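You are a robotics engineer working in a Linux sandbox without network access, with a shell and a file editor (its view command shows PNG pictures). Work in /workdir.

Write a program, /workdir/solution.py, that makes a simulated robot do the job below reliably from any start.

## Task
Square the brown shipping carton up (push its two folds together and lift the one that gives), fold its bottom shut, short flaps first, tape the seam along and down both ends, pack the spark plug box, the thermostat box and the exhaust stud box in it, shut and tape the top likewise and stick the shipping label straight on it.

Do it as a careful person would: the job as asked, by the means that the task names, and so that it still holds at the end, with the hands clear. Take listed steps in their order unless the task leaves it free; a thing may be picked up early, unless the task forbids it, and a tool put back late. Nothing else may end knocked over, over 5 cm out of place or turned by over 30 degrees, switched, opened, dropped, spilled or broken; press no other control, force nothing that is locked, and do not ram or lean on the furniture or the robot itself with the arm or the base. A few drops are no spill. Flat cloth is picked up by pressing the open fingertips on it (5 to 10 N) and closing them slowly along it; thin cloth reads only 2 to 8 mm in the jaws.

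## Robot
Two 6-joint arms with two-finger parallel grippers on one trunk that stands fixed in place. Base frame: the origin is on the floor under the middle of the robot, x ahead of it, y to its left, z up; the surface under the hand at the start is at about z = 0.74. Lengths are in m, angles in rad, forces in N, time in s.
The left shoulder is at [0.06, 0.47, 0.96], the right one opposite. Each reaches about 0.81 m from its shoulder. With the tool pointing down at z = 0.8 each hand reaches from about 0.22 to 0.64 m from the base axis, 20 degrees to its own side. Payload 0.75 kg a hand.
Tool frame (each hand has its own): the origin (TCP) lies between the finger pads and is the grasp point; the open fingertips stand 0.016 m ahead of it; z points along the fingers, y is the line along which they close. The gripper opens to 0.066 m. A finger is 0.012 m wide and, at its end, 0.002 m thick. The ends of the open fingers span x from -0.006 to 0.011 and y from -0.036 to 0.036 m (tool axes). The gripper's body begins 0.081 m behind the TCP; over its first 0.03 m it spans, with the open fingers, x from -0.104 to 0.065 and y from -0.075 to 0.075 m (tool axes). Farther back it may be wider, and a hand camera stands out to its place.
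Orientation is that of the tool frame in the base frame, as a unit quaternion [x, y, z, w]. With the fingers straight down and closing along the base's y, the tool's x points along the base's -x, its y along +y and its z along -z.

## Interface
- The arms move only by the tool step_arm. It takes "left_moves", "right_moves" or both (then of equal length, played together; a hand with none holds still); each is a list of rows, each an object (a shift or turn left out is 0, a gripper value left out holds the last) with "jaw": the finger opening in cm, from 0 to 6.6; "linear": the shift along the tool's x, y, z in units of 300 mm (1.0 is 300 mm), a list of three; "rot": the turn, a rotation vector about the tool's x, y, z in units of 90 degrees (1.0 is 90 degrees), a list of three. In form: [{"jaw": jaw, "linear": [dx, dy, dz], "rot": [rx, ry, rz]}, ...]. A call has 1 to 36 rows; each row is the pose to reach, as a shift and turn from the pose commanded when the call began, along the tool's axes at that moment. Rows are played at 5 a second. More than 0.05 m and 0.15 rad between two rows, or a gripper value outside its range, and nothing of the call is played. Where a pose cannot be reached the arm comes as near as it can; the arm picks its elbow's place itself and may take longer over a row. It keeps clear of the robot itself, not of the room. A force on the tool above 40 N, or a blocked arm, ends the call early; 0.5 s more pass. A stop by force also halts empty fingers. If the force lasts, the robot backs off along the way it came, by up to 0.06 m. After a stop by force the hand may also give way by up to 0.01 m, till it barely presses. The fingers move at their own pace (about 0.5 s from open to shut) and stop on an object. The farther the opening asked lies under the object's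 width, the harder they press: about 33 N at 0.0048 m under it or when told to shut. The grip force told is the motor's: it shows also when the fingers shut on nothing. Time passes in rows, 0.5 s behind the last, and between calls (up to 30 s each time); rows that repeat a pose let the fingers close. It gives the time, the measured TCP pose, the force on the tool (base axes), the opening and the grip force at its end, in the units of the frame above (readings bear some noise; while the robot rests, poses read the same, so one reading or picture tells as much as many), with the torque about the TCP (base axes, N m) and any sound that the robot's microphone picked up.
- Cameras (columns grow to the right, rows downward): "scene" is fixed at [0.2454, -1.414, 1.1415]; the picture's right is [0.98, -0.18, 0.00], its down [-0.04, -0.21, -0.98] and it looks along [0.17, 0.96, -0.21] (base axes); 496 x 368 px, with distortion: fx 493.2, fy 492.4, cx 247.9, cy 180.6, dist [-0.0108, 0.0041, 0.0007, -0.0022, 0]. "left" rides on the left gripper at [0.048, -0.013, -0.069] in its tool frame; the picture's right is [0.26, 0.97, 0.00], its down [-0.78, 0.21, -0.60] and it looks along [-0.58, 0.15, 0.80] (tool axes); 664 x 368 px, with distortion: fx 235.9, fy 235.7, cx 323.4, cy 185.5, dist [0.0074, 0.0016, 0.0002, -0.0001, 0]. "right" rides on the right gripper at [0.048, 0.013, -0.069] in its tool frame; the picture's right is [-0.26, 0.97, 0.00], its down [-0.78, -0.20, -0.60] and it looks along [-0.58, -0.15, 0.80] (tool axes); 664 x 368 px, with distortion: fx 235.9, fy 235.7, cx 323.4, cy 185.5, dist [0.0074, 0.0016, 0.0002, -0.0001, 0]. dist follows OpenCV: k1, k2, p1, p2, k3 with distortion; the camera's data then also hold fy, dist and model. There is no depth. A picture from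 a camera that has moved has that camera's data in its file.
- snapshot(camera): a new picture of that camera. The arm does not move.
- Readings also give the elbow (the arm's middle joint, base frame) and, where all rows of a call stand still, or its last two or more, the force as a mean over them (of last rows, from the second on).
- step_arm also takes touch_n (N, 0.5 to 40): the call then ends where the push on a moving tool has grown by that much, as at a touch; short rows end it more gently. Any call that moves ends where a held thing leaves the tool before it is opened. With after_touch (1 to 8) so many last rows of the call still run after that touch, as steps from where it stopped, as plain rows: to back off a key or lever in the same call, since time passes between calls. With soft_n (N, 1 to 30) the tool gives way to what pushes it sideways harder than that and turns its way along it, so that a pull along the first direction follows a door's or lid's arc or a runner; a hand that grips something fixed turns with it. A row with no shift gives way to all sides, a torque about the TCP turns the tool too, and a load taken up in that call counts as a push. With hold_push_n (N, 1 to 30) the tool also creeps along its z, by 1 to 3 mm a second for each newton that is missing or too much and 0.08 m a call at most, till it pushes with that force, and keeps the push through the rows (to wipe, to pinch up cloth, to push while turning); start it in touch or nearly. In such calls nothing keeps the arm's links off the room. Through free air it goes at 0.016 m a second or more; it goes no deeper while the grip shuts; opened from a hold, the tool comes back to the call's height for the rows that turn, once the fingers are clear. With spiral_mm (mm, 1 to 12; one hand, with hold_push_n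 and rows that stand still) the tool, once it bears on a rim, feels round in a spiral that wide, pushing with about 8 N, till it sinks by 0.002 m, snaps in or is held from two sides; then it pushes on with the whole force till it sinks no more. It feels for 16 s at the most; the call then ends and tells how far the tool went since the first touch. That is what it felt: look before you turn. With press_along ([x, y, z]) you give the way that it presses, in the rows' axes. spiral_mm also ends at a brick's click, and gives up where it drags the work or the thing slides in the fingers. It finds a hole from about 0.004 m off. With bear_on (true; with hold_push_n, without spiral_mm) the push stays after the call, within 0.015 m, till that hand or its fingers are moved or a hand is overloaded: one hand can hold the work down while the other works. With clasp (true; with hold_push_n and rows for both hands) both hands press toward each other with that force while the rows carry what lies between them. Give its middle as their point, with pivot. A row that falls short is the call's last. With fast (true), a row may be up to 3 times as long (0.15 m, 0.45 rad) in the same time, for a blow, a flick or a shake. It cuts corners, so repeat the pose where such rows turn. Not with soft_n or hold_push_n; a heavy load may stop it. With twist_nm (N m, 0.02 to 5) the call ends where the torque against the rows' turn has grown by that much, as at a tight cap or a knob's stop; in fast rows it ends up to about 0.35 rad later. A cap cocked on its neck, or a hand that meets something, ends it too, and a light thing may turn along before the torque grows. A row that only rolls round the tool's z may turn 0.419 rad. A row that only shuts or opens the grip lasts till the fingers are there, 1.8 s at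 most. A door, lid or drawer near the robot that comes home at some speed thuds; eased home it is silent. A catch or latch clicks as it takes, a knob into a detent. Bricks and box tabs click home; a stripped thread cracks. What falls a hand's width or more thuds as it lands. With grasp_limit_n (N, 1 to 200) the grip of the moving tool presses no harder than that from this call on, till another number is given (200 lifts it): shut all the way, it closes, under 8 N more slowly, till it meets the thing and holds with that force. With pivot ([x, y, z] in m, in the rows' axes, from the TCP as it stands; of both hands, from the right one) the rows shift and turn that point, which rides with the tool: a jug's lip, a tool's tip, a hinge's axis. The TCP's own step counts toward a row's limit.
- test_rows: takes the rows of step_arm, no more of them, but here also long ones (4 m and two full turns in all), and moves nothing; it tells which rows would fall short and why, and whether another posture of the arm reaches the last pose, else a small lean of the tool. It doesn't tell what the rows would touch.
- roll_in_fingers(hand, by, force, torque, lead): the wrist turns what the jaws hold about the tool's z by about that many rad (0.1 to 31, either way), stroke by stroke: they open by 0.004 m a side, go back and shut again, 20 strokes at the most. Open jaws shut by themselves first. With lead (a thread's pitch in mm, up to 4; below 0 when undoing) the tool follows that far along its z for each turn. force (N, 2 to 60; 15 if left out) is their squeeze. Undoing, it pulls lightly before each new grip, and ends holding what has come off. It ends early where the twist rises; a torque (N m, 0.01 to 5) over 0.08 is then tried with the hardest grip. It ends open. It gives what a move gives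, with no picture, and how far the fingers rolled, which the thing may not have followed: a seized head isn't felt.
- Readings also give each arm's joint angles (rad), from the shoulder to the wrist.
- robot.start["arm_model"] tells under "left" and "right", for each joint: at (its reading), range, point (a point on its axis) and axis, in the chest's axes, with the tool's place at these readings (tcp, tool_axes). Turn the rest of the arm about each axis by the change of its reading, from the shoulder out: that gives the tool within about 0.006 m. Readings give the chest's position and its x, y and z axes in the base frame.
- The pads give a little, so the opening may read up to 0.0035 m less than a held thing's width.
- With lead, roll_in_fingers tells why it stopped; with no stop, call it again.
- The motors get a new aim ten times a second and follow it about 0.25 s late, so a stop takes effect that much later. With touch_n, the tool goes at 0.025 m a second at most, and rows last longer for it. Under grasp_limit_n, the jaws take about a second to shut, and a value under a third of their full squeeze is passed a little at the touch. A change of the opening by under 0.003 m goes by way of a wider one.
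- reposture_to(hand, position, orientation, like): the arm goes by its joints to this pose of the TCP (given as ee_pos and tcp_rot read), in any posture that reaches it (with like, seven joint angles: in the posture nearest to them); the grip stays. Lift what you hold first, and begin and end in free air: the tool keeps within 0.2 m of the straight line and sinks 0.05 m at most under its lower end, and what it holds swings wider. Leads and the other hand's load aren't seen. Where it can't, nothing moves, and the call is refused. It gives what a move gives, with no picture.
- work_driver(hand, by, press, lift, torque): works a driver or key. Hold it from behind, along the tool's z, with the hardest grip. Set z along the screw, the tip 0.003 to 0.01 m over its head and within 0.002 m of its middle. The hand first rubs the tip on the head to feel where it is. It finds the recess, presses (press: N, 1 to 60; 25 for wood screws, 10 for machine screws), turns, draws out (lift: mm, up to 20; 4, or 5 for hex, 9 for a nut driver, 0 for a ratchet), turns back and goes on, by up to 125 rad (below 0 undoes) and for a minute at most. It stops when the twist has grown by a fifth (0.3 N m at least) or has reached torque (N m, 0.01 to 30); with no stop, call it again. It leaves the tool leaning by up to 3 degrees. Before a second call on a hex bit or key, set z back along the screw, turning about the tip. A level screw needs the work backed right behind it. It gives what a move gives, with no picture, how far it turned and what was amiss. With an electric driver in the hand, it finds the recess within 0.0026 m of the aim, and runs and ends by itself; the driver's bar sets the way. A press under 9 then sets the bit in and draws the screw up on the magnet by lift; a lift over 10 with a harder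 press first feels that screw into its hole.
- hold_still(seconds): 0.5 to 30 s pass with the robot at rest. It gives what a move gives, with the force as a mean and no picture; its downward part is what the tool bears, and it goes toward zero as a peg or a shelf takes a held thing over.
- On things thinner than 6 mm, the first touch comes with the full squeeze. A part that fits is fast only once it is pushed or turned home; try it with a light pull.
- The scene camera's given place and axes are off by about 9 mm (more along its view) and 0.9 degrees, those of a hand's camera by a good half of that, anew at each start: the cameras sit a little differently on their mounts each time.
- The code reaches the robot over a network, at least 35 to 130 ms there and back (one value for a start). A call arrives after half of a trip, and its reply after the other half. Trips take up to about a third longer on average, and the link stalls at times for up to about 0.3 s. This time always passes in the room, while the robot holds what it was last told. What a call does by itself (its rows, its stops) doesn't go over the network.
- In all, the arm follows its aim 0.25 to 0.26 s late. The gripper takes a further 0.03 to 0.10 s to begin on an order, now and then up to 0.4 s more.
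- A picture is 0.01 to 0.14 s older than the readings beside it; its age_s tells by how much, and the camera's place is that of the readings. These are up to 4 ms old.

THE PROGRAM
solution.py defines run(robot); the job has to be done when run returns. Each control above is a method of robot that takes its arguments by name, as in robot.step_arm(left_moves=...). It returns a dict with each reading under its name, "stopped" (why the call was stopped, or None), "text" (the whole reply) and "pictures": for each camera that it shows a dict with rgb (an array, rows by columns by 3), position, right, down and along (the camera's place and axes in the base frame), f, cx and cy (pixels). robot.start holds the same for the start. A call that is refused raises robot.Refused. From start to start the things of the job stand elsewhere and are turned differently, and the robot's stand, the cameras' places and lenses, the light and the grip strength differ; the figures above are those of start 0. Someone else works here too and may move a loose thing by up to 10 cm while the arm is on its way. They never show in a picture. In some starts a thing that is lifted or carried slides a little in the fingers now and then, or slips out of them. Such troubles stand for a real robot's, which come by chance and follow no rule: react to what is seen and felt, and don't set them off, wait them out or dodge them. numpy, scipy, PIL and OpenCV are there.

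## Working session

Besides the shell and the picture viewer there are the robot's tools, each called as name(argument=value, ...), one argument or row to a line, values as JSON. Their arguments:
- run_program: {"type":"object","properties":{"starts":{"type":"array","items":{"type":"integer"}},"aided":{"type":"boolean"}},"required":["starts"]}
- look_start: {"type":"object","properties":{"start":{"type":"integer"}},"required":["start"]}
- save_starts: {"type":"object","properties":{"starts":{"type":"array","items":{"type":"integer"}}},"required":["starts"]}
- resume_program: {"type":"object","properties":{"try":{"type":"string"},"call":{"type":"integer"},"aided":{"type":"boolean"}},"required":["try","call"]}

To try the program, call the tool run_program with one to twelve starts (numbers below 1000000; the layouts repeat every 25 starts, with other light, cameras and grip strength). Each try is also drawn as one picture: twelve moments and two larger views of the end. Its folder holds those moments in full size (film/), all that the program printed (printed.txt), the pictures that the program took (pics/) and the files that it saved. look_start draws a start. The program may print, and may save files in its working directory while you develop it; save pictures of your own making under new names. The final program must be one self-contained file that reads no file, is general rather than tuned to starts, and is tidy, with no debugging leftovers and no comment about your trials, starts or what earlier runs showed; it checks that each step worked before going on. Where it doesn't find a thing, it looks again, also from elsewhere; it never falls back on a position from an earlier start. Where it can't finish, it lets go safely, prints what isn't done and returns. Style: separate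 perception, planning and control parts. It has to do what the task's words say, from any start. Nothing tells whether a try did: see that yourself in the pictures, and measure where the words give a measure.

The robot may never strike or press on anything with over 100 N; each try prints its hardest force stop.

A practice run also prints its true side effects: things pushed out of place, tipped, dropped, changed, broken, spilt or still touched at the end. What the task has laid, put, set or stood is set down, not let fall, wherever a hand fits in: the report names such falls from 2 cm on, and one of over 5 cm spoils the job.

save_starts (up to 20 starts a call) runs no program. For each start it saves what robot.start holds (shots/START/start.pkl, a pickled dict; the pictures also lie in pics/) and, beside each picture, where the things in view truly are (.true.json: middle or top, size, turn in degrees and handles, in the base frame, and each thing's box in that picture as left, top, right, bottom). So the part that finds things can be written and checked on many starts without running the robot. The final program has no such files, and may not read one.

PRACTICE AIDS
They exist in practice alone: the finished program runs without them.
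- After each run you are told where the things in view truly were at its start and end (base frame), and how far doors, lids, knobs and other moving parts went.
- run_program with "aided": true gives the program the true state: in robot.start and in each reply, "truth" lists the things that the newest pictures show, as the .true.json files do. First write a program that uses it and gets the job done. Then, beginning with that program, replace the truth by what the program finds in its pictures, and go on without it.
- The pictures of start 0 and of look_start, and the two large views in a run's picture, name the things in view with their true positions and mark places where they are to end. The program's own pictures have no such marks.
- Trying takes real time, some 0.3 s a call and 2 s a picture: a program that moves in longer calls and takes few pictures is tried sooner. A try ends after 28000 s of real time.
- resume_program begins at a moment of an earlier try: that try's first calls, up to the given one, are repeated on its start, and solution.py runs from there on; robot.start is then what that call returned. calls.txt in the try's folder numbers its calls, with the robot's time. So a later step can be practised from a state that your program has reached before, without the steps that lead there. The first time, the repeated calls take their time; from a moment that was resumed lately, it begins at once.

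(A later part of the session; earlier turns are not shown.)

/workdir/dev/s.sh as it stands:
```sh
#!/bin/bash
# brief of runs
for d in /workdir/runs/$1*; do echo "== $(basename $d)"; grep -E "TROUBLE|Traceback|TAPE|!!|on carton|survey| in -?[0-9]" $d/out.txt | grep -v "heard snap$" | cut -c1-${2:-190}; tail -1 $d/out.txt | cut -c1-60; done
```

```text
truly, at the start (base frame, m): brown shipping carton middle [0.41, -0.113, 0.742], turned -58.0 degrees; spark plug box middle [0.432, 0.255, 0.76], turned -136.0 degrees; brown shipping carton inside top [0.372, -0.137, 0.818], turned -58.0 degrees; thermostat box middle [0.339, 0.101, 0.76], turned 37.0 degrees; exhaust stud box middle [0.489, 0.105, 0.755], turned 47.0 degrees; shipping label middle [0.595, 0.169, 0.815], turned -69.0 degrees; brown shipping carton left bottom flap middle [0.319, -0.129, 0.748], turned to 0.0 degrees (shut 90.0, open 0.0); brown shipping carton front bottom flap middle [0.334, -0.16, 0.742], turned to 0.0 degrees (shut 90.0, open 0.0); brown shipping carton left wall middle [0.391, -0.083, 0.748], turned to 2.0 degrees (shut 90.0, open 0.0); brown shipping carton back bottom flap middle [0.414, -0.287, 0.751], turned to 0.0 degrees (shut 90.0, open 0.0); brown shipping carton left top flap middle [0.463, -0.038, 0.748], turned to 0.0 degrees (shut 90.0, open 0.0); label feeder middle [0.626, 0.181, 0.777], turned -69.0 degrees; brown shipping carton back wall middle [0.489, -0.24, 0.751], turned to 178.0 degrees (shut 90.0, open 0.0); brown shipping carton front top flap middle [0.485, -0.066, 0.742], turned to 0.0 degrees (shut 90.0, open 0.0); brown shipping carton right bottom flap middle [0.436, -0.315, 0.744], turned to -0.0 degrees (shut 90.0, open 0.0); brown shipping carton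 right wall middle [0.508, -0.27, 0.744], turned to 2.0 degrees (shut 90.0, open 0.0)
truly, at the end (base frame, m): brown shipping carton middle [0.461, -0.151, 0.792], turned -60.0 degrees; shipping label middle [0.422, -0.16, 0.845], turned -151.0 degrees; brown shipping carton right top flap middle [0.431, -0.256, 0.839], turned to 90.2 degrees (shut 90.0, open 0.0); brown shipping carton back top flap middle [0.364, -0.214, 0.843], turned to 89.8 degrees (shut 90.0, open 0.0); brown shipping carton right wall middle [0.451, -0.289, 0.792], turned to 87.4 degrees (shut 90.0, open 0.0); brown shipping carton back wall middle [0.331, -0.232, 0.792], turned to 92.6 degrees (shut 90.0, open 0.0); red tape gun middle [0.475, -0.486, 0.769], turned 10.0 degrees; brown shipping carton front top flap middle [0.428, -0.17, 0.843], turned to 90.3 degrees (shut 90.0, open 0.0); brown shipping carton left top flap middle [0.36, -0.127, 0.839], turned to 90.0 degrees (shut 90.0, open 0.0); brown shipping carton back bottom flap middle [0.364, -0.214, 0.742], turned to 90.0 degrees (shut 90.0, open 0.0); brown shipping carton front bottom flap middle [0.428, -0.17, 0.742], turned to 90.0 degrees (shut 90.0, open 0.0); brown shipping carton left wall middle [0.34, -0.094, 0.792], turned to 87.4 degrees (shut 90.0, open 0.0)
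truly, parts that move: brown shipping carton left bottom flap turns from 90 (shut) to 0 (open) degrees: 0 at the start, 0 to 150.9 on the way, 89.7 at the end; brown shipping carton front bottom flap turns from 90 (shut) to 0 (open) degrees: 0 at the start, -1.5 to 90.3 on the way, 90 at the end; brown shipping carton left wall turns from 90 (shut) to 0 (open) degrees: 2 at the start, 2 to 132.5 on the way, 87.4 at the end; brown shipping carton back bottom flap turns from 90 (shut) to 0 (open) degrees: 0 at the start, -10.1 to 90.4 on the way, 90 at the end; brown shipping carton left top flap turns from 90 (shut) to 0 (open) degrees: 0 at the start, 0 to 149.8 on the way, 90 at the end; brown shipping carton back wall turns from 90 (shut) to 0 (open) degrees: 178 at the start, 47.5 to 178 on the way, 92.6 at the end; brown shipping carton front top flap turns from 90 (shut) to 0 (open) degrees: 0 at the start, -101.6 to 90.4 on the way, 90.3 at the end; brown shipping carton right bottom flap turns from 90 (shut) to 0 (open) degrees: -0 at the start, -0 to 150.4 on the way, 89.7 at the end
Trouble: the exhaust stud box has been moved.
Trouble: the right hand has lost its hold.
Trouble: the carton does not follow the hands.
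ok 14

start 62: the program ran to its end; ended at 1044 s after 528 calls; force stops 1, the hardest at 40 N; side effects: none; picture: runs/071_start62/film.png
truly, at the start (base frame, m): spark plug box middle [0.563, 0.021, 0.76], turned 14.0 degrees; brown shipping carton inside top [0.303, -0.171, 0.818], turned -61.0 degrees; thermostat box middle [0.469, 0.193, 0.76], turned -84.0 degrees; exhaust stud box middle [0.414, 0.056, 0.755], turned 167.0 degrees; shipping label middle [0.552, 0.159, 0.815], turned -88.0 degrees; brown shipping carton left wall middle [0.325, -0.119, 0.748], turned to 2.0 degrees (shut 90.0, open 0.0); brown shipping carton back wall middle [0.414, -0.281, 0.751], turned to 178.0 degrees (shut 90.0, open 0.0); brown shipping carton front top flap middle [0.42, -0.107, 0.742], turned to 0.0 degrees (shut 90.0, open 0.0); brown shipping carton left top flap middle [0.399, -0.078, 0.748], turned to 0.0 degrees (shut 90.0, open 0.0); brown shipping carton back top flap middle [0.492, -0.238, 0.751], turned to 0.0 degrees (shut 90.0, open 0.0); brown shipping carton front bottom flap middle [0.264, -0.192, 0.742], turned to 0.0 degrees (shut 90.0, open 0.0); brown shipping carton left bottom flap middle [0.25, -0.16, 0.748], turned to 0.0 degrees (shut 90.0, open 0.0); brown shipping carton back bottom flap middle [0.336, -0.324, 0.751], turned to 0.0 degrees (shut 90.0, open 0.0); brown shipping carton right wall middle [0.431, -0.312, 0.744], turned to 2.0 degrees (shut 90.0, open 0.0); brown shipping carton right top flap middle [0.505, -0.271, 0.744], turned to -0.0 degrees (shut 90.0, open 0.0); brown shipping carton right bottom flap middle [0.357, -0.353, 0.744], turned to -0.0 degrees (shut 90.0, open 0.0)
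truly, at the end (base frame, m): brown shipping carton middle [0.426, -0.132, 0.792], turned -60.0 degrees; shipping label middle [0.388, -0.144, 0.845], turned -151.0 degrees; brown shipping carton right top flap middle [0.398, -0.238, 0.839], turned to 90.3 degrees (shut 90.0, open 0.0); brown shipping carton back top flap middle [0.33, -0.196, 0.843], turned to 89.9 degrees (shut 90.0, open 0.0); brown shipping carton right wall middle [0.418, -0.27, 0.792], turned to 87.4 degrees (shut 90.0, open 0.0); red tape gun middle [0.412, -0.537, 0.769], turned 11.0 degrees; brown shipping carton back wall middle [0.297, -0.216, 0.792], turned to 92.6 degrees (shut 90.0, open 0.0); brown shipping carton front top flap middle [0.393, -0.152, 0.843], turned to 90.3 degrees (shut 90.0, open 0.0); brown shipping carton back bottom flap middle [0.33, -0.196, 0.742], turned to 90.0 degrees (shut 90.0, open 0.0); brown shipping carton front bottom flap middle [0.393, -0.152, 0.742], turned to 90.0 degrees (shut 90.0, open 0.0)
truly, parts that move: brown shipping carton left wall turns from 90 (shut) to 0 (open) degrees: 2 at the start, 2 to 135 on the way, 87.4 at the end; brown shipping carton back wall turns from 90 (shut) to 0 (open) degrees: 178 at the start, 45 to 178 on the way, 92.6 at the end; brown shipping carton front top flap turns from 90 (shut) to 0 (open) degrees: 0 at the start, -102.2 to 90.3 on the way, 90.3 at the end; brown shipping carton left top flap turns from 90 (shut) to 0 (open) degrees: 0 at the start, 0 to 150.5 on the way, 90 at the end; brown shipping carton back top flap turns from 90 (shut) to 0 (open) degrees: 0 at the start, -99 to 90.3 on the way, 89.9 at the end; brown shipping carton front bottom flap turns from 90 (shut) to 0 (open) degrees: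 0 at the start, -1.8 to 90.4 on the way, 90 at the end; brown shipping carton left bottom flap turns from 90 (shut) to 0 (open) degrees: 0 at the start, 0 to 150.3 on the way, 89.7 at the end; brown shipping carton back bottom flap turns from 90 (shut) to 0 (open) degrees: 0 at the start, -16.3 to 90.4 on the way, 90 at the end
Trouble: the thermostat box has been moved.
Trouble: stopped in row 4 (left hand): the force on the tool passed its limit at 40 N (the readings are from after the stop); the commanded pose is now the measured one.
ok 14

start 65: the program ran to its end; ended at 1203 s after 602 calls; force stops 0; side effects: none; picture: runs/071_start65/film.png
truly, at the start (base frame, m): brown shipping carton middle [0.393, -0.145, 0.742], turned -109.0 degrees; spark plug box middle [0.385, 0.219, 0.76], turned 22.0 degrees; brown shipping carton inside top [0.35, -0.13, 0.818], turned -109.0 degrees; thermostat box middle [0.287, 0.256, 0.76], turned 175.0 degrees; exhaust stud box middle [0.372, 0.049, 0.755], turned -131.0 degrees; shipping label middle [0.501, 0.062, 0.815], turned -90.0 degrees; brown shipping carton left wall middle [0.404, -0.112, 0.748], turned to 2.0 degrees (shut 90.0, open 0.0); brown shipping carton left bottom flap middle [0.324, -0.084, 0.748], turned to 0.0 degrees (shut 90.0, open 0.0); brown shipping carton left top flap middle [0.484, -0.14, 0.748], turned to 0.0 degrees (shut 90.0, open 0.0); brown shipping carton front bottom flap middle [0.309, -0.116, 0.742], turned to 0.0 degrees (shut 90.0, open 0.0); brown shipping carton front top flap middle [0.476, -0.175, 0.742], turned to 0.0 degrees (shut 90.0, open 0.0); brown shipping carton back wall middle [0.343, -0.287, 0.751], turned to 178.0 degrees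 (shut 90.0, open 0.0); brown shipping carton back bottom flap middle [0.259, -0.257, 0.751], turned to 0.0 degrees (shut 90.0, open 0.0); brown shipping carton back top flap middle [0.427, -0.316, 0.751], turned to 0.0 degrees (shut 90.0, open 0.0); label feeder middle [0.534, 0.061, 0.777], turned -90.0 degrees; leaflet middle [0.706, -0.232, 0.873], turned -86.0 degrees
truly, at the end (base frame, m): brown shipping carton middle [0.428, -0.137, 0.792], turned -58.0 degrees; shipping label middle [0.328, -0.198, 0.845], turned -148.0 degrees; brown shipping carton right top flap middle [0.403, -0.243, 0.839], turned to 89.9 degrees (shut 90.0, open 0.0); brown shipping carton back top flap middle [0.334, -0.203, 0.843], turned to 90.1 degrees (shut 90.0, open 0.0); brown shipping carton right wall middle [0.424, -0.275, 0.792], turned to 87.4 degrees (shut 90.0, open 0.0); red tape gun middle [0.413, -0.54, 0.769], turned 12.0 degrees; brown shipping carton back wall middle [0.301, -0.224, 0.792], turned to 92.6 degrees (shut 90.0, open 0.0); brown shipping carton front top flap middle [0.396, -0.157, 0.843], turned to 90.2 degrees (shut 90.0, open 0.0); brown shipping carton left top flap middle [0.327, -0.117, 0.839], turned to 90.2 degrees (shut 90.0, open 0.0); brown shipping carton left wall middle [0.305, -0.086, 0.792], turned to 87.4 degrees (shut 90.0, open 0.0)
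truly, parts that move: brown shipping carton left wall turns from 90 (shut) to 0 (open) degrees: 2 at the start, 2 to 132.5 on the way, 87.4 at the end; brown shipping carton left bottom flap turns from 90 (shut) to 0 (open) degrees: 0 at the start, 0 to 151.5 on the way, 89.7 at the end; brown shipping carton left top flap turns from 90 (shut) to 0 (open) degrees: 0 at the start, 0 to 150.6 on the way, 90.2 at the end; brown shipping carton front bottom flap turns from 90 (shut) to 0 (open) degrees: 0 at the start, -1.8 to 90.3 on the way, 90 at the end; brown shipping carton front top flap turns from 90 (shut) to 0 (open) degrees: 0 at the start, -101.8 to 90.3 on the way, 90.2 at the end; brown shipping carton back wall turns from 90 (shut) to 0 (open) degrees: 178 at the start, 47.5 to 178 on the way, 92.6 at the end; brown shipping carton back bottom flap turns from 90 (shut) to 0 (open) degrees: 0 at the start, -15 to 90.4 on the way, 90 at the end; brown shipping carton back top flap turns from 90 (shut) to 0 (open) degrees: 0 at the start, -100.6 to 90.3 on the way, 90.1 at the end
ok 14
```

```bash
cd /workdir; cp -r src /tmp/src_071; dev/s.sh 071 150 | grep -v "survey\| in -\?[0-9]"
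```

```text
== 071_start43
[115 220s] !! stopped in row 5 (left hand) the held thing left the tool; the commanded pose is now the measured one
[241 486s] TAPE [0.063 0.06 ]
[280 560s] !! stopped in row 5 (left hand) the held thing left the tool; the commanded pose is now the measured one
[280 560s] TROUBLE Blocked('the left hand has lost its hold') play:2203<move:2207<take:2607<put_in:2825<pack:2812<guarded:3220
[321 617s] !! stopped in row 5 (left hand) the held thing left the tool; the commanded pose is now the measured one
[321 617s] TROUBLE Blocked('the left hand has lost its hold') play:2203<move:2207<take:2607<put_in:2825<pack:2812<guarded:3220
[443 824s] TROUBLE Failure('the carton does not follow the hands') bring_to:2741<lay_strip:2842<tape_seam:2835<guarded:3220
[509 977s] !! heard snap, rip
[528 1028s] TAPE [0.072 0.072]
[565 1112s] label (423,-149,845 -64) tilt 0 err -1,1,0.3 on carton -15,42,-1 -1
[566 1114s] CHECKPOINT 14 1113.6
== 071_start45
[253 515s] !! heard snap, rip
[278 580s] TAPE [0.063 -0.033]
[354 748s] TAPE [0.063 0.063]
[411 851s] !! stopped in row 2 (left hand) the held thing left the tool; the commanded pose is now the measured one
[411 851s] TROUBLE Blocked('the left hand has lost its hold') play:2203<move:2207<travel:2211<go:2264<put_in:2826<pack:2812<guarded:3220
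[571 1143s] !! heard snap, rip
[590 1196s] TAPE [0.072 0.072]
[624 1267s] label (384,-154,845 -63) tilt 0 err 0,-2,0.2 on carton -14,38,-1 -1
[625 1268s] CHECKPOINT 14 1268.3
== 071_start46
[132 260s] !! stopped in row 5 (right hand) the held thing left the tool; the commanded pose is now the measured one
[279 561s] TAPE [0.063 0.063]
[440 856s] !! heard snap, rip, rip, rip
[461 909s] !! heard snap, rip, snap, rip
[481 959s] TAPE [0.072 -0.033]
[506 1012s] !! heard snap, rip, rip
[527 1066s] !! right hand out of reach, approached as far as the arm can row 3 (row 3: the arm would meet the robot's body; short by 0.005 m and 0.0 r
[529 1068s] !! right hand out of reach, approached as far as the arm can row 1 (row 1: the arm would meet the robot's body; short by 0.003 m and 0.0 r
[531 1069s] !! right hand out of reach, approached as far as the arm can row 1 (row 1: the arm would meet the robot's body; short by 0.008 m and 0.017
[535 1076s] !! right hand out of reach, approached as far as the arm can row 2 (row 2: the arm would meet the robot's body; short by 0.006 m and 0.0 r
[537 1078s] !! right hand out of reach, approached as far as the arm can row 1 (row 1: the arm would meet the robot's body; short by 0.006 m and 0.017
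[539 1080s] !! right hand out of reach, approached as far as the arm can row 1 (row 1: the arm would meet the robot's body; short by 0.009 m and 0.017
[543 1088s] !! right hand out of reach, approached as far as the arm can row 5 (row 5: the arm would meet the robot's body; short by 0.006 m and 0.0 r
[545 1089s] !! right hand out of reach, approached as far as the arm can row 1 (row 1: the arm would meet the robot's body; short by 0.005 m and 0.017
[547 1091s] !! right hand out of reach, approached as far as the arm can row 1 (row 1: the arm would meet the robot's body; short by 0.009 m and 0.017
[567 1140s] TAPE [0.072 0.072]
[595 1205s] label (342,-205,845 -56) tilt 0 err 0,-4,0.0 on carton -5,-36,-1 -1
[596 1206s] CHECKPOINT 14 1206.3
== 071_start47
[297 584s] TAPE [0.066 0.063]
[488 910s] !! heard snap, rip, rip
[530 1012s] TAPE [0.072 0.072]
[566 1083s] label (346,-200,845 -61) tilt 0 err 0,-2,0.3 on carton -16,-38,-1 0
[567 1084s] CHECKPOINT 14 1084.0
== 071_start48
[133 266s] !! stopped in row 5 (right hand) the held thing left the tool; the commanded pose is now the measured one
[285 579s] TAPE [0.063 0.063]
[441 867s] TROUBLE Failure('the carton does not follow the hands') bring_to:2741<lay_strip:2842<tape_seam:2835<guarded:3220
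[477 930s] TROUBLE Failure('the carton does not follow the hands') bring_to:2741<lay_strip:2842<tape_seam:2835<guarded:3220
[517 996s] TROUBLE Failure('the carton does not follow the hands') bring_to:2741<lay_strip:2842<tape_seam:2835<guarded:3220
[595 1149s] !! right hand out of reach, approached as far as the arm can row 5 (row 5: the arm would meet the robot's body; short by 0.004 m and 0.0 r
[597 1151s] !! right hand out of reach, approached as far as the arm can row 2 (row 2: the arm would meet the robot's body; short by 0.006 m and 0.017
[600 1160s] !! heard rip, snap
[620 1208s] TAPE [0.072 0.072]
[651 1277s] label (399,-136,845 -60) tilt 0 err -1,-2,-0.0 on carton -11,36,-1 -1
[652 1279s] CHECKPOINT 14 1278.6
== 071_start49
[128 240s] !! stopped in row 5 (left hand) the held thing left the tool; the commanded pose is now the measured one
[251 497s] TAPE [0.063 0.042]
[328 665s] TAPE [0.063 0.063]
[329 667s] TROUBLE Failure('there is no room or reach for turning over') choose:1770<plan_turning:1886<turn_over:2746<guarded:3220
[334 673s] TROUBLE Failure('there is no room or reach for turning over') choose:1770<plan_turning:1886<turn_over:2746<guarded:3220
[339 681s] TROUBLE Failure('there is no room or reach for turning over') choose:1770<plan_turning:1886<turn_over:2746<guarded:3220
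[514 995s] !! heard snap, rip, rip, rip, rip
[538 1052s] !! right hand out of reach, approached as far as the arm can row 3 (row 3: the arm would meet the robot's body; short by 0.017 m and 0.017
[541 1061s] !! heard rip, snap
[558 1103s] TAPE [0.072 0.072]
[592 1185s] label (436,-146,845 -61) tilt 0 err 0,-2,-0.3 on carton -14,41,-1 0
[593 1186s] CHECKPOINT 14 1186.2
== 071_start52
[121 250s] !! stopped in row 4 (left hand) the held thing left the tool; the commanded pose is now the measured one
[252 525s] TAPE [0.063 0.063]
[437 889s] !! heard rip, snap, rip
[438 893s] !! heard snap, rip, snap, rip, rip, rip, rip
[462 947s] !! heard snap, rip
[481 998s] TAPE [0.072 0.072]
[517 1082s] label (330,-171,846 -65) tilt 0 err 1,0,0.6 on carton -36,-40,0 -1
[518 1083s] CHECKPOINT 14 1082.8
== 071_start54
[146 296s] !! stopped in row 5 (right hand) the held thing left the tool; the commanded pose is now the measured one
[288 584s] TAPE [0.066 0.06 ]
[456 886s] !! heard rip, snap, rip
[478 944s] !! heard rip, snap, rip
[479 948s] !! heard snap, rip
[487 979s] !! stopped in row 21 (right hand) the force on the tool changed by as much as was asked; the commanded pose now lies on the row's line, as 
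[497 994s] TAPE [0.072 0.072]
[529 1063s] label (383,-146,845 -61) tilt 0 err -2,2,-0.2 on carton -13,35,-1 -2
[530 1065s] CHECKPOINT 14 1064.6
== 071_start57
[56 124s] TROUBLE Failure('the right arm cannot work at [0.584 -0.049 0.824]') ready_for:2106<go:2262<begin:2268<take:2597<clear_table:2589<place_flat
[139 280s] !! stopped in row 5 (left hand) the held thing left the tool; the commanded pose is now the measured one
[268 540s] TAPE [0.063 0.06 ]
[476 950s] TAPE [0.072 0.072]
[506 1016s] label (332,-198,845 -59) tilt 0 err 1,-1,0.4 on carton -2,-38,-1 -1
[507 1017s] CHECKPOINT 14 1016.8
== 071_start62
[40 100s] TROUBLE Failure('the thermostat box has been moved') take:2602<clear_table:2589<place_flat_carton:2629<square_up:2653<guarded:3220
[86 185s] !! stopped in row 4 (left hand) the force on the tool passed its limit at 40 N (the readings are from after the stop); the commanded pose is
[86 185s] TROUBLE Blocked('stopped in row 4 (left hand): the force on the tool passed its limit at 40 N (the play:2203<move:2207<clasp:2291<bear:2716<
[147 302s] !! stopped in row 5 (left hand) the held thing left the tool; the commanded pose is now the measured one
[278 565s] TAPE [0.063 0.063]
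[471 918s] !! right hand out of reach, approached as far as the arm can row 5 (row 5: the arm would meet the robot's body; short by 0.003 m and 0.0 ra
[473 920s] !! right hand out of reach, approached as far as the arm can row 2 (row 2: the arm would meet the robot's body; short by 0.005 m and 0.017 
[493 970s] TAPE [0.072 0.072]
[526 1037s] label (388,-144,845 -61) tilt 0 err -2,0,0.6 on carton -12,38,-1 -1
[527 1038s] CHECKPOINT 14 1038.2
== 071_start63
[56 118s] TROUBLE Failure('the exhaust stud box has been moved') take:2602<clear_table:2589<place_flat_carton:2629<square_up:2653<guarded:3220
[121 246s] !! stopped in row 5 (left hand) the held thing left the tool; the commanded pose is now the measured one
[185 374s] !! stopped in row 13 (right hand) the held thing left the tool; the commanded pose is now the measured one
[185 374s] TROUBLE Blocked('the right hand has lost its hold') play:2203<move:2207<travel:2211<go:2264<lay_strip:2847<tape_seam:2835<guarded:3220
[280 590s] TAPE [0.06 0.063]
[441 869s] TROUBLE Failure('the carton does not follow the hands') bring_to:2741<lay_strip:2842<tape_seam:2835<guarded:3220
[471 931s] !! heard snap, rip, rip
[498 995s] !! right hand out of reach, approached as far as the arm can row 5 (row 5: the arm would meet the robot's body; short by 0.003 m and 0.0 ra
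[500 996s] !! right hand out of reach, approached as far as the arm can row 1 (row 1: the arm would meet the robot's body; short by 0.004 m and 0.0 ra
[502 998s] !! right hand out of reach, approached as far as the arm can row 1 (row 1: the arm would meet the robot's body; short by 0.005 m and 0.0 ra
[525 1060s] TAPE [0.072 -0.003]
[561 1130s] !! heard snap, rip, rip
[584 1186s] !! right hand out of reach, approached as far as the arm can row 3 (row 3: the arm would meet the robot's body; short by 0.005 m and 0.017
[587 1195s] !! heard rip, snap
[594 1224s] !! stopped in row 31 (right hand) the force on the tool changed by as much as was asked; the commanded pose now lies on the row's line, as
[604 1239s] TAPE [0.072 0.072]
[643 1326s] label (422,-160,845 -61) tilt 0 err -1,-1,0.3 on carton -14,38,-1 -1
[644 1328s] CHECKPOINT 14 1327.9
== 071_start65
[147 299s] !! stopped in row 4 (right hand) the held thing left the tool; the commanded pose is now the measured one
[288 575s] TAPE [0.063 0.042]
[358 731s] TAPE [0.063 0.063]
[525 1025s] !! heard snap, rip, rip
[549 1080s] !! right hand out of reach, approached as far as the arm can row 3 (row 3: the arm would meet the robot's body; short by 0.005 m and 0.0 r
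[551 1082s] !! right hand out of reach, approached as far as the arm can row 1 (row 1: the arm would meet the robot's body; short by 0.008 m and 0.017
[554 1090s] !! heard rip, snap
[571 1132s] TAPE [0.072 0.072]
[600 1196s] label (328,-198,845 -58) tilt 0 err 3,-2,0.1 on carton -5,-40,-1 0
[601 1197s] CHECKPOINT 14 1197.1
```

```bash
cd /workdir; for s in 48; do awk '/CHECKPOINT 12/,/holding/' runs/071_start$s/out.txt | cut -c1-150 | head -50; done; grep -n "class Carrying" -A 48 src/k_moves.py; grep -n "def plan_carrying" -B3 -A 32 src/l_layout.py
```

```text
[410 812s] CHECKPOINT 12 811.5
[415 819s] clasped -0.0071 (368,5,792 -77) t0 sk92 fl 48,91,40,91 l lag 1,-7,5 F -14,17,6 r lag -5,8,3 F -9,-15,5
[416 824s] borne (382,-157,792 -61) t0 sk92 fl 48,91,40,91 l lag 5,-4,7 F -12,22,7 r lag -5,8,3 F -8,-8,3
[420 830s] carton (382,-158,792 -61) t0 sk92 fl 48,91,40,91 err 0,0,0.2 sk 0 fl 1,-1,2,-1 mm 0.029
[425 840s] clasped -0.0102 (383,-160,792 -61) t0 sk92 fl 48,91,40,91 l lag 10,-4,10 F -14,25,8 r lag -7,11,-4 F 24,-4,-8
[426 842s] borne (382,-161,792 -61) t0 sk92 fl 48,91,40,91 l lag 7,-3,10 F 6,-4,-11 r lag -9,13,-4 F 22,-4,-7
[430 848s] carton (382,-160,792 -61) t0 sk92 fl 48,91,40,91 err -1,1,0.1 sk 0 fl 1,-1,2,-1 mm 0.029
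[436 859s] clasped -0.0122 (383,-162,792 -61) t0 sk92 fl 48,91,40,91 l lag 8,-5,10 F -18,27,8 r lag -9,14,-4 F 24,-7,-8
[437 861s] borne (380,-161,792 -61) t0 sk92 fl 48,91,40,91 l lag 7,-5,14 F 7,-5,-11 r lag -10,13,-3 F 14,-7,-8
[441 867s] carton (379,-161,792 -60) t0 sk93 fl 48,91,40,91 err 0,0,0.1 sk 1 fl 1,-1,2,-1 mm 0.026
[441 867s] TROUBLE Failure('the carton does not follow the hands') bring_to:2741<lay_strip:2842<tape_seam:2835<guarded:3220
[446 873s] carton (379,-161,792 -60) t0 sk93 fl 48,91,40,91 err 0,1,-0.2 sk 1 fl 3,-1,2,-1 mm 0.027
[451 885s] clasped -0.0072 (380,-162,792 -60) t0 sk93 fl 48,91,40,91 l lag 5,-3,6 F -16,22,9 r lag -8,7,-7 F 22,-2,-7
[452 887s] borne (378,-162,792 -59) t0 sk93 fl 48,91,40,91 l lag 2,-4,8 F 9,-9,-11 r lag -8,8,-6 F 21,0,-7
[456 893s] carton (378,-161,792 -59) t0 sk93 fl 48,91,40,91 err 0,0,-0.1 sk 1 fl 2,-1,2,-1 mm 0.026
[461 904s] clasped -0.0101 (378,-163,792 -59) t0 sk93 fl 48,91,40,91 l lag 9,-3,9 F -16,26,8 r lag -8,10,-6 F 22,-5,-6
[462 905s] borne (377,-162,792 -59) t0 sk93 fl 48,91,40,91 l lag 6,-4,11 F 7,-6,-12 r lag -9,11,-5 F 23,-4,-7
[466 911s] carton (377,-161,792 -60) t0 sk93 fl 48,91,40,91 err -1,0,0.1 sk 1 fl 2,-1,0,-1 mm 0.033
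[472 922s] clasped -0.012 (377,-163,792 -60) t0 sk93 fl 48,91,40,91 l lag 10,-4,11 F -17,26,8 r lag -8,13,-2 F 25,-6,-8
[473 924s] borne (377,-164,792 -59) t0 sk93 fl 48,91,40,91 l lag 8,-4,13 F 6,-5,-11 r lag -7,16,-1 F 24,-6,-7
[477 930s] carton (376,-163,792 -59) t0 sk93 fl 48,91,40,91 err 0,1,-0.5 sk 1 fl 2,-1,1,-1 mm 0.025
[477 930s] TROUBLE Failure('the carton does not follow the hands') bring_to:2741<lay_strip:2842<tape_seam:2835<guarded:3220
[482 936s] carton (376,-163,792 -59) t0 sk93 fl 48,91,40,91 err 0,1,-0.2 sk 1 fl 3,-1,2,-1 mm 0.031
[488 949s] clasped -0.0071 (377,-164,792 -60) t0 sk93 fl 48,91,40,91 l lag 6,-2,6 F -14,21,8 r lag -6,8,-4 F 23,-3,-7
[489 951s] borne (377,-164,792 -60) t0 sk93 fl 48,91,40,91 l lag 4,-1,8 F 7,-8,-12 r lag -7,10,-4 F 23,-2,-6
[493 957s] carton (376,-163,792 -59) t0 sk93 fl 48,91,40,91 err 0,1,-0.1 sk 1 fl 3,-1,2,-1 mm 0.029
[499 968s] clasped -0.0099 (376,-164,792 -60) t0 sk93 fl 48,91,40,91 l lag 8,-4,9 F -16,24,7 r lag -7,10,-1 F 23,-5,-7
[500 969s] borne (376,-165,792 -60) t0 sk93 fl 48,91,40,91 l lag 5,-3,10 F 8,-7,-10 r lag -8,13,-1 F 22,-3,-8
[504 975s] carton (376,-164,792 -59) t0 sk93 fl 48,91,40,91 err 0,1,0.1 sk 1 fl 3,-1,2,-1 mm 0.032
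[512 988s] clasped -0.0118 (377,-166,792 -60) t0 sk93 fl 48,91,40,91 l lag 9,-4,8 F -18,28,9 r lag -9,13,-2 F 25,-7,-8
[513 990s] borne (375,-166,792 -59) t0 sk93 fl 48,91,40,91 l lag 8,-2,12 F 5,-4,-11 r lag -9,15,-1 F 26,-7,-7
[517 996s] carton (374,-164,792 -59) t0 sk93 fl 48,91,40,91 err 0,0,0.1 sk 1 fl 2,-1,2,-1 mm 0.032
[517 996s] TROUBLE Failure('the carton does not follow the hands') bring_to:2741<lay_strip:2842<tape_seam:2835<guarded:3220
[522 1002s] carton (374,-164,792 -59) t0 sk93 fl 48,91,40,91 err 0,1,-0.1 sk 1 fl 3,-1,1,-1 mm 0.029
[527 1014s] clasped -0.0074 (374,-164,792 -59) t0 sk93 fl 48,91,40,91 l lag 8,-2,8 F -13,21,7 r lag -5,8,-2 F 22,-3,-7
[528 1015s] borne (374,-165,792 -59) t0 sk93 fl 48,91,40,91 l lag 5,-1,8 F 7,-8,-10 r lag -5,11,-1 F 22,-3,-7
[532 1021s] carton (374,-165,792 -59) t0 sk93 fl 48,91,40,91 err 0,0,-0.0 sk 1 fl 3,-1,2,-1 mm 0.031
[537 1031s] clasped -0.0098 (375,-166,792 -59) t0 sk93 fl 48,91,40,91 l lag 9,-3,9 F -16,25,7 r lag -7,12,-2 F 21,-5,-7
[538 1033s] borne (374,-166,792 -59) t0 sk93 fl 48,91,40,91 l lag 7,-2,10 F 7,-7,-10 r lag -6,14,-1 F 24,-4,-7
[542 1039s] carton (374,-166,792 -59) t0 sk93 fl 48,91,40,90 err 0,1,0.3 sk 1 fl 3,-1,0,-1 mm 0.041
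[544 1043s] gun err -1,-1,-0.6
[559 1068s] held gun true -2,-4,-2 seen 1,0,-6
[565 1078s] holding (374,-166,792 -59) t0 sk93 fl 90,91,90,90 l lag -5,9,-36 F -4,9,22 r lag -2,1,-5 F 6,4,-7
131-            break
132-
133-
134:def plan_carrying(arms, fixtures, carton, station):
135-    """The usual way to carry the carton or, where that is cramped, one with the hands turned otherwise."""
136-    def work(tilt, *rolls):
137-        yield carrying(arms, carton, station, tilt, rolls)
138-    grips = np.array(list(product((30, 50, 20), (-20, 25, -45, 60), (20, 50, 75, -15))))
139-    costs = np.abs(grips - grips[0]) @ (0.02, 0.01, 0.01)
140-    return choose([(cost + 0.7 * (cost > 0), partial(work, *grip)) for cost, grip in zip(costs, grips)], fixtures, "carrying")[0]
141-
142-
143-def plan_turning(arms, fixtures, carton, station):
144-    def work(roll):
145-        yield turning_over(arms, carton, station, roll)
146-    return choose([(-0.01 * (roll + 20), partial(work, roll)) for roll in range(-20, -61, -10)], fixtures, "turning over")[0]
147-
148-
149-def plan_righting(arm, obstacles, gun, goal):
150-    def work(*choice):
151-        righting = Righting(arm, gun, goal, *choice)
152-        yield from (righting, righting.laying)
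153-    choices = product((-0.225, -0.25), (0, 10, -10, 20, -20), (0, np.pi), (90, 72, 108, 55, 125), ((45, 90), (45, 75), (30, 60)))
154-    options = [(-10 * (x + 0.225) + 0.03 * abs(lean) + 0.004 * abs(dip - 72),
155-                partial(work, x, lean * DEG, roll, vec(dip, *dips) * DEG)) for x, lean, roll, dip, dips in choices]
156-    return choose(options, obstacles, "picking up the tape gun")[0]
157-
158-
159-def plan_labelling(arms, carton, label):
160-    """A Peeling and the Labelling that follows from it."""
161-    def work(peeling, *choice):
162-        yield peeling
163-        yield Labelling(peeling, arms[peeling.arm is arms[0]], carton, *choice)
164-    peelings = [Peeling(arm, label, askew * DEG, roll * np.pi / 2)
165-                for arm in arms for askew in (0, 12, -12, 25, -25, 38, -38) for roll in (1, -1)]
166-    peelings = [peeling for peeling in peelings if peeling.volume.gaps(carton.panels()).min() > 0.015]
```

```bash
cd /workdir; sed -n 1,247p src/k_moves.py
```

```text
# =============================================================================
# Planning: manoeuvres
# =============================================================================

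SHUT = 0.002
SPRUNG_BACK = 72 * DEG


def between(x, xs, *columns):
    """Each column's value at x."""
    return [np.interp(x, xs, column) for column in columns]


class Manoeuvre:
    """The plan of one step. ways holds each working arm's key poses and jaws its opening; cartons lists the
    shapes that the carton takes meanwhile."""
    cartons = ()

    def __init__(self, ways, jaws):
        self.ways, self.jaws = ways, jaws

    @cached_property
    def postures(self):
        """For each arm, its ease and the wrist's bend."""
        return {arm: arm.chain.best_bend(way) for arm, way in self.ways.items()}

    @cached_property
    def volume(self):
        """The room that hands and carton take."""
        hands = [hand_spheres(self.jaws[arm]).at(pose).rows for arm, way in self.ways.items() for pose in way]
        rows = np.vstack(hands + [panel.spheres.rows for carton in self.cartons for panel in carton.panels()])
        return Spheres(rows)

    def merit(self, fixtures, at_least=-1.0):
        """1 or more if it is within easy reach and well clear of the fixtures; below 0 it is cramped."""
        ease = min(ease for ease, _ in self.postures.values()) / (10 * DEG)
        return ease if ease <= at_least else min(ease, (self.volume.gaps(fixtures).min() - 0.008) / 0.015)


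class Shove:
    """A push on an edge of the flat carton, along an azimuth of its frame. Off the middle it also turns the carton."""
    GYRATION = 0.11

    def __init__(self, azimuth, aside, distance):
        self.azimuth, self.distance = azimuth, distance
        along, across, half = direction(azimuth), direction(azimuth + np.pi / 2), vec(FLAT_HALF, LONG_CREASE + FLAP, 0)
        offset = aside * (abs(across @ half) - 0.047) + 1e-6
        self.point = offset * across - along * half
        self.pivot, self.lever = -self.GYRATION ** 2 / offset * across, offset + self.GYRATION ** 2 / offset
        self.result = self.motion(1)

    def motion(self, share):
        return Pose(self.pivot, rot_z(-share * self.distance / self.lever)) @ Pose(-self.pivot)


class Sliding(Manoeuvre):
    """Two fingertips that brush the table give the flat carton a Shove."""

    def __init__(self, arm, flat, shove, dip, roll):
        self.arm, self.flat, self.shove, self.R = arm, flat, shove, pointing(shove.azimuth, dip, roll)
        self.goal = flat @ shove.result
        self.ways = {arm: [self.push(0, 0.018) + 0.07 * EZ, self.push(0, 0.018), self.push(1), self.push(1, 0.02) + 0.05 * EZ]}
        self.jaws = {arm: JAW_OPEN}

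    def push(self, share, gap=0.005):
        point = self.shove.point - gap * direction(self.shove.azimuth) - 0.001 * EZ
        return self.flat @ self.shove.motion(share) @ tips_at(point, self.R)


class Shifting(Manoeuvre):
    """Both hands press lightly on the flat carton's folds and slide it between them."""
    last = 1

    def __init__(self, arms, flat, goal, dips):
        self.flat, self.goal, self.dips = flat, goal, dict(zip(arms, vec(*dips) * DEG))
        self.ways = {arm: [self.clasp(arm, 0, 0.015) + 0.07 * EZ, self.clasp(arm, 0, 0.012), self.clasp(arm, 0.5),
                           self.clasp(arm, 1), self.clasp(arm, 1, 0.02)] for arm in arms}
        self.jaws = dict.fromkeys(arms, JAW_OPEN)

    def clasp(self, arm, stage, gap=0.0):
        R = pointing(np.pi * (arm.name == "right"), self.dips[arm])
        return self.flat.toward(self.goal, stage) @ tips_at(vec(-arm.chain.side * (FLAT_HALF + 0.005 + gap), 0, -0.001), R)


class Squaring(Manoeuvre):
    """The left fingers stop the flat carton's low fold. One right finger pushes the raised fold against them and
    lifts it; then the other bears on the top and bends the carton past square, so that it stays open."""
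    SPAN = 0.055
    LIFTING_TIP, BEARING_TIP, STOPPING_TIP = vec(0.004, -SPAN / 2, 0.016), vec(0.004, SPAN / 2 + 0.001, 0.016), vec(-0.001, 0, 0.016)

    def __init__(self, arms, flat):
        self.flat = flat
        left, right = arms
        self.ways = {left: [self.stop(0.012, 0.06), self.stop(0.012, 0.004), self.stop(0.002, 0.006, 94 * DEG)],
                     right: [self.push(0.014, 0.07), self.push(0, 0.008), *(self.lift(a * DEG) for a in (20, 45, 75, 94)),
                             *(self.bend(stage) for stage in range(6))]}
        self.ways[left].append(self.ways[left][-1] @ Pose(-0.1 * EZ))
        self.jaws = {left: 0.06, right: self.SPAN}
        self.cartons = [lying_carton(flat, angle * DEG) for angle in (2, 90, 130)]

    @staticmethod
    def result(flat):
        return lying_carton(flat @ Pose(0.025 * EX), SPRUNG_BACK)

    def stop(self, gap, height, opened=0.0):
        R = pointing(0, np.interp(opened / DEG, (6, 45, 100), (67, 47, 41)) * DEG)
        return self.flat @ Pose(vec(-FLAT_HALF - gap, 0, height) - R @ self.STOPPING_TIP, R)

    def right_hand(self, point, dip, tip):
        R = pointing(np.pi, dip, np.pi / 2)
        return self.flat @ Pose(point - R @ tip, R)

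    def push(self, gap, height):
        return self.right_hand(vec(FLAT_HALF + gap, 0, height), 69 * DEG, self.LIFTING_TIP)

    @staticmethod
    def fold(opened):
        return vec(FLAT_HALF - WIDTH + WIDTH * np.cos(opened), 0, BOARD + WIDTH * np.sin(opened))

    def lift(self, opened, squeeze=0.025, lean=0.0):
        x, z, dip = between(opened / DEG, (6, 30, 60, 90), (-squeeze, -0.008, -0.003, 0),
                            (-0.001, -0.003, -0.006, -0.006), (69, 63, 55, 55))
        return self.right_hand(self.fold(opened) + (x, 0, z), dip * DEG + lean, self.LIFTING_TIP)

    def bend(self, stage):
        opened, shift, press, dip = between(stage, range(6), (94, 110, 130, 110, 90, 70), (0, 0, 0.02, 0.02, 0.02, 0.02),
                                            (0.015, 0.015, 0.008, 0.004, 0.002, 0), (92, 100, 100, 100, 92, 92))
        return self.right_hand(self.fold(opened * DEG) + (shift - self.SPAN, 0, BOARD - press), dip * DEG, self.BEARING_TIP)


class Standing(Manoeuvre):
    """A hand pinches the lying carton's upper flap, at a slant to its edge, and stands the carton on end."""
    LIFT = 0.018

    def __init__(self, arm, carton, station, slant, camera_up):
        self.arm, self.carton, self.goal = arm, carton, station
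        side = arm.chain.side
        R = axes((-side * np.sin(slant), 0, -np.cos(slant)), x=side * (-1 if camera_up else 1) * EX)
        self.pinch = tips_at(vec(0.02 * side, -BOARD / 2, FLAP - 0.03), R)
        astride = tips_at(carton.flap(2)(self.pinch(FINGERTIP)) - 0.005 * EZ, self.hold(0).R)
        self.ways = {arm: [astride @ Pose(-0.06 * EZ) - 0.02 * EZ, astride, *(self.hold(share) for share in np.linspace(0, 1, 6)),
                           self.hold(1) @ Pose(-0.06 * EZ)]}
        self.jaws = {arm: 0.055}
        self.cartons = [self.carton_at(share, sag).resting() for share in np.linspace(0.2, 1, 5) for sag in (0.15, 0)]

    def carton_at(self, share, sag=0.0):
        """The carton at a share of its way; as it hangs from the flap, its turn may stay behind by the share sag."""
        start = self.carton.pose
        pose = Pose(start.toward(self.goal, share).p, start.toward(self.goal, share - sag).R)
        return self.carton.moved(pose).resting(self.LIFT * min(1, 2 * share))

    def hold(self, share):
        return self.carton_at(share).flap(2, 0, -26 * DEG * max(0, 1 - 3 * share)) @ self.pinch


class ShortFolding(Manoeuvre):
    """Each hand pushes the short flap on its side far enough in that it stays; this also squares the carton."""
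    start, OVERBEND = 0, 158 * DEG

    def __init__(self, arms, carton):
        self.carton = carton
        self.ways = {arm: [self.push(arm, 0, 0.035) + 0.04 * EZ, self.push(arm, 0, 0.012), self.push(arm, np.pi / 2),
                           self.push(arm, self.OVERBEND)] for arm in arms}
        self.jaws, self.cartons = dict.fromkeys(arms, SHUT), [carton]

    def push(self, arm, angle, gap=0.0):
        squared = (np.pi / 2 - self.carton.skew) * np.clip(angle / (70 * DEG), 0, 1)
        carton = Carton(self.carton.pose @ Pose(R=rot_z(-squared / 4)), self.carton.skew + squared)
        out, dip = between(angle / DEG, (0, 45, 90, 130, 150), (0.055, 0.055, 0.04, 0.036, 0.034), (45, 57, 70, 85, 85))
        k = end_wall(arm)
        R = pointing(heading(carton.wall(k).R[:, 1]), dip * DEG, -arm.chain.side * np.pi / 2)
        return tips_at(carton.flap(k, 0, angle)((0, -BOARD - 0.002 - gap, out)), R)


def end_wall(arm):
    return 3 if arm.name == "left" else 1


def long_wall(arm):
    return 2 if arm.name == "left" else 0


class LongFolding(Manoeuvre):
    """The left hand folds the far long flap down and the right hand the near one."""

    def __init__(self, arms, carton):
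        self.carton = carton
        self.start = min(-1 * DEG, carton.flaps[0, ::2].min())
        self.ways = {arm: [self.push(arm, self.start, 0.016) + 0.06 * EZ, self.push(arm, self.start, 0.016), self.push(arm, 0),
                           self.push(arm, 100 * DEG)] for arm in arms}
        self.jaws, self.cartons = dict(zip(arms, (SHUT, JAW_OPEN))), [carton]

    def push(self, arm, angle, gap=0.0):
        """Where the flap leans outward, the fingertips keep below its edge and the fingers' sides push."""
        yaw, turn = self.carton.pose.yaw, np.interp(angle / DEG, (0, 70), (22, 10)) * DEG
        R = pointing(yaw - turn, 40 * DEG, -np.pi / 2) if arm.name == "left" else pointing(yaw + np.pi / 2, 60 * DEG)
        edge = self.carton.flap(long_wall(arm), 0, angle) @ Pose(FLAP * EZ, rot_x(min(0, angle)))
        return tips_at(edge((0, -BOARD - 0.005 - gap, -0.02 + 0.004 * min(0, angle))), R)


class Splaying(Manoeuvre):
    """Both hands bend the long flaps outward, to make room for the hand that packs."""
    start, OVERBEND, REST = 0, -100 * DEG, -52 * DEG

    def __init__(self, arms, carton):
        self.carton = carton
        self.ways = {arm: [self.push(arm, 0, 0.025) + 0.05 * EZ, self.push(arm, 0, 0.025), self.push(arm, self.OVERBEND)]
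                     for arm in arms}
        self.jaws, self.cartons = dict.fromkeys(arms, SHUT), [carton.folded(0, self.OVERBEND)]

    def push(self, arm, angle, gap=0.0):
        R = pointing(self.carton.pose.yaw + np.pi * (arm.name == "right"), 55 * DEG)
        return tips_at(self.carton.flap(long_wall(arm), 0, angle)((0, 0.002 + gap, 0.06)), R)


class Clasping(Manoeuvre):
    """Both hands press their open fingertips on the carton's ends and take it through some poses."""

    def __init__(self, arms, carton, poses, tilts, rolls, height):
        self.carton, self.poses, self.tilts, self.height = carton, poses, vec(*tilts) * DEG, height
        self.rolls, self.last = dict(zip(arms, vec(*rolls) * DEG)), len(poses) - 1
        self.ways = {arm: [self.clasp(arm, 0, 0.05) + 0.04 * EZ, *(self.clasp(arm, stage) for stage in range(len(poses))),
                           self.clasp(arm, self.last, 0.03)] for arm in arms}
        self.jaws, self.cartons = dict.fromkeys(arms, 0.06), [carton.moved(pose) for pose in poses]

    def clasp(self, arm, stage, gap=0.0):
        k = min(int(stage), self.last - 1)
        wall = self.carton.moved(self.poses[k].toward(self.poses[k + 1], stage - k)).wall(end_wall(arm))
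        tilt = np.interp(stage, range(len(self.tilts)), self.tilts)
        R = wall.R @ axes(EY, x=-EZ) @ rot_z(self.rolls[arm]) @ rot_y(tilt)
        return tips_at(wall((0, -BOARD - gap - 0.004 * abs(np.sin(tilt)), self.height)), R)


def carrying(arms, carton, station, tilt=30, rolls=(-20, 20)):
    goal = Pose((*station.p[:2], carton.pose.p[2] + 0.003), station.R)
    return Clasping(arms, carton, [carton.pose, goal], (tilt, tilt), rolls, -0.005)


def turning_over(arms, carton, station, roll=-40):
    aloft = on_table(min(station.p[0], 0.38), -0.06, -np.pi / 2, 0.2)
    poses = [carton.pose, *(aloft @ Pose(R=rot_x(-angle * DEG)) for angle in (0, 60, 120, 180)),
             *(station @ Pose(height * EZ, rot_x(np.pi)) for height in (0.09, 0.052))]
    return Clasping(arms, carton, poses, (30, 25, 8, -8, -25, -35, -35), (roll, 20), -0.015)
```

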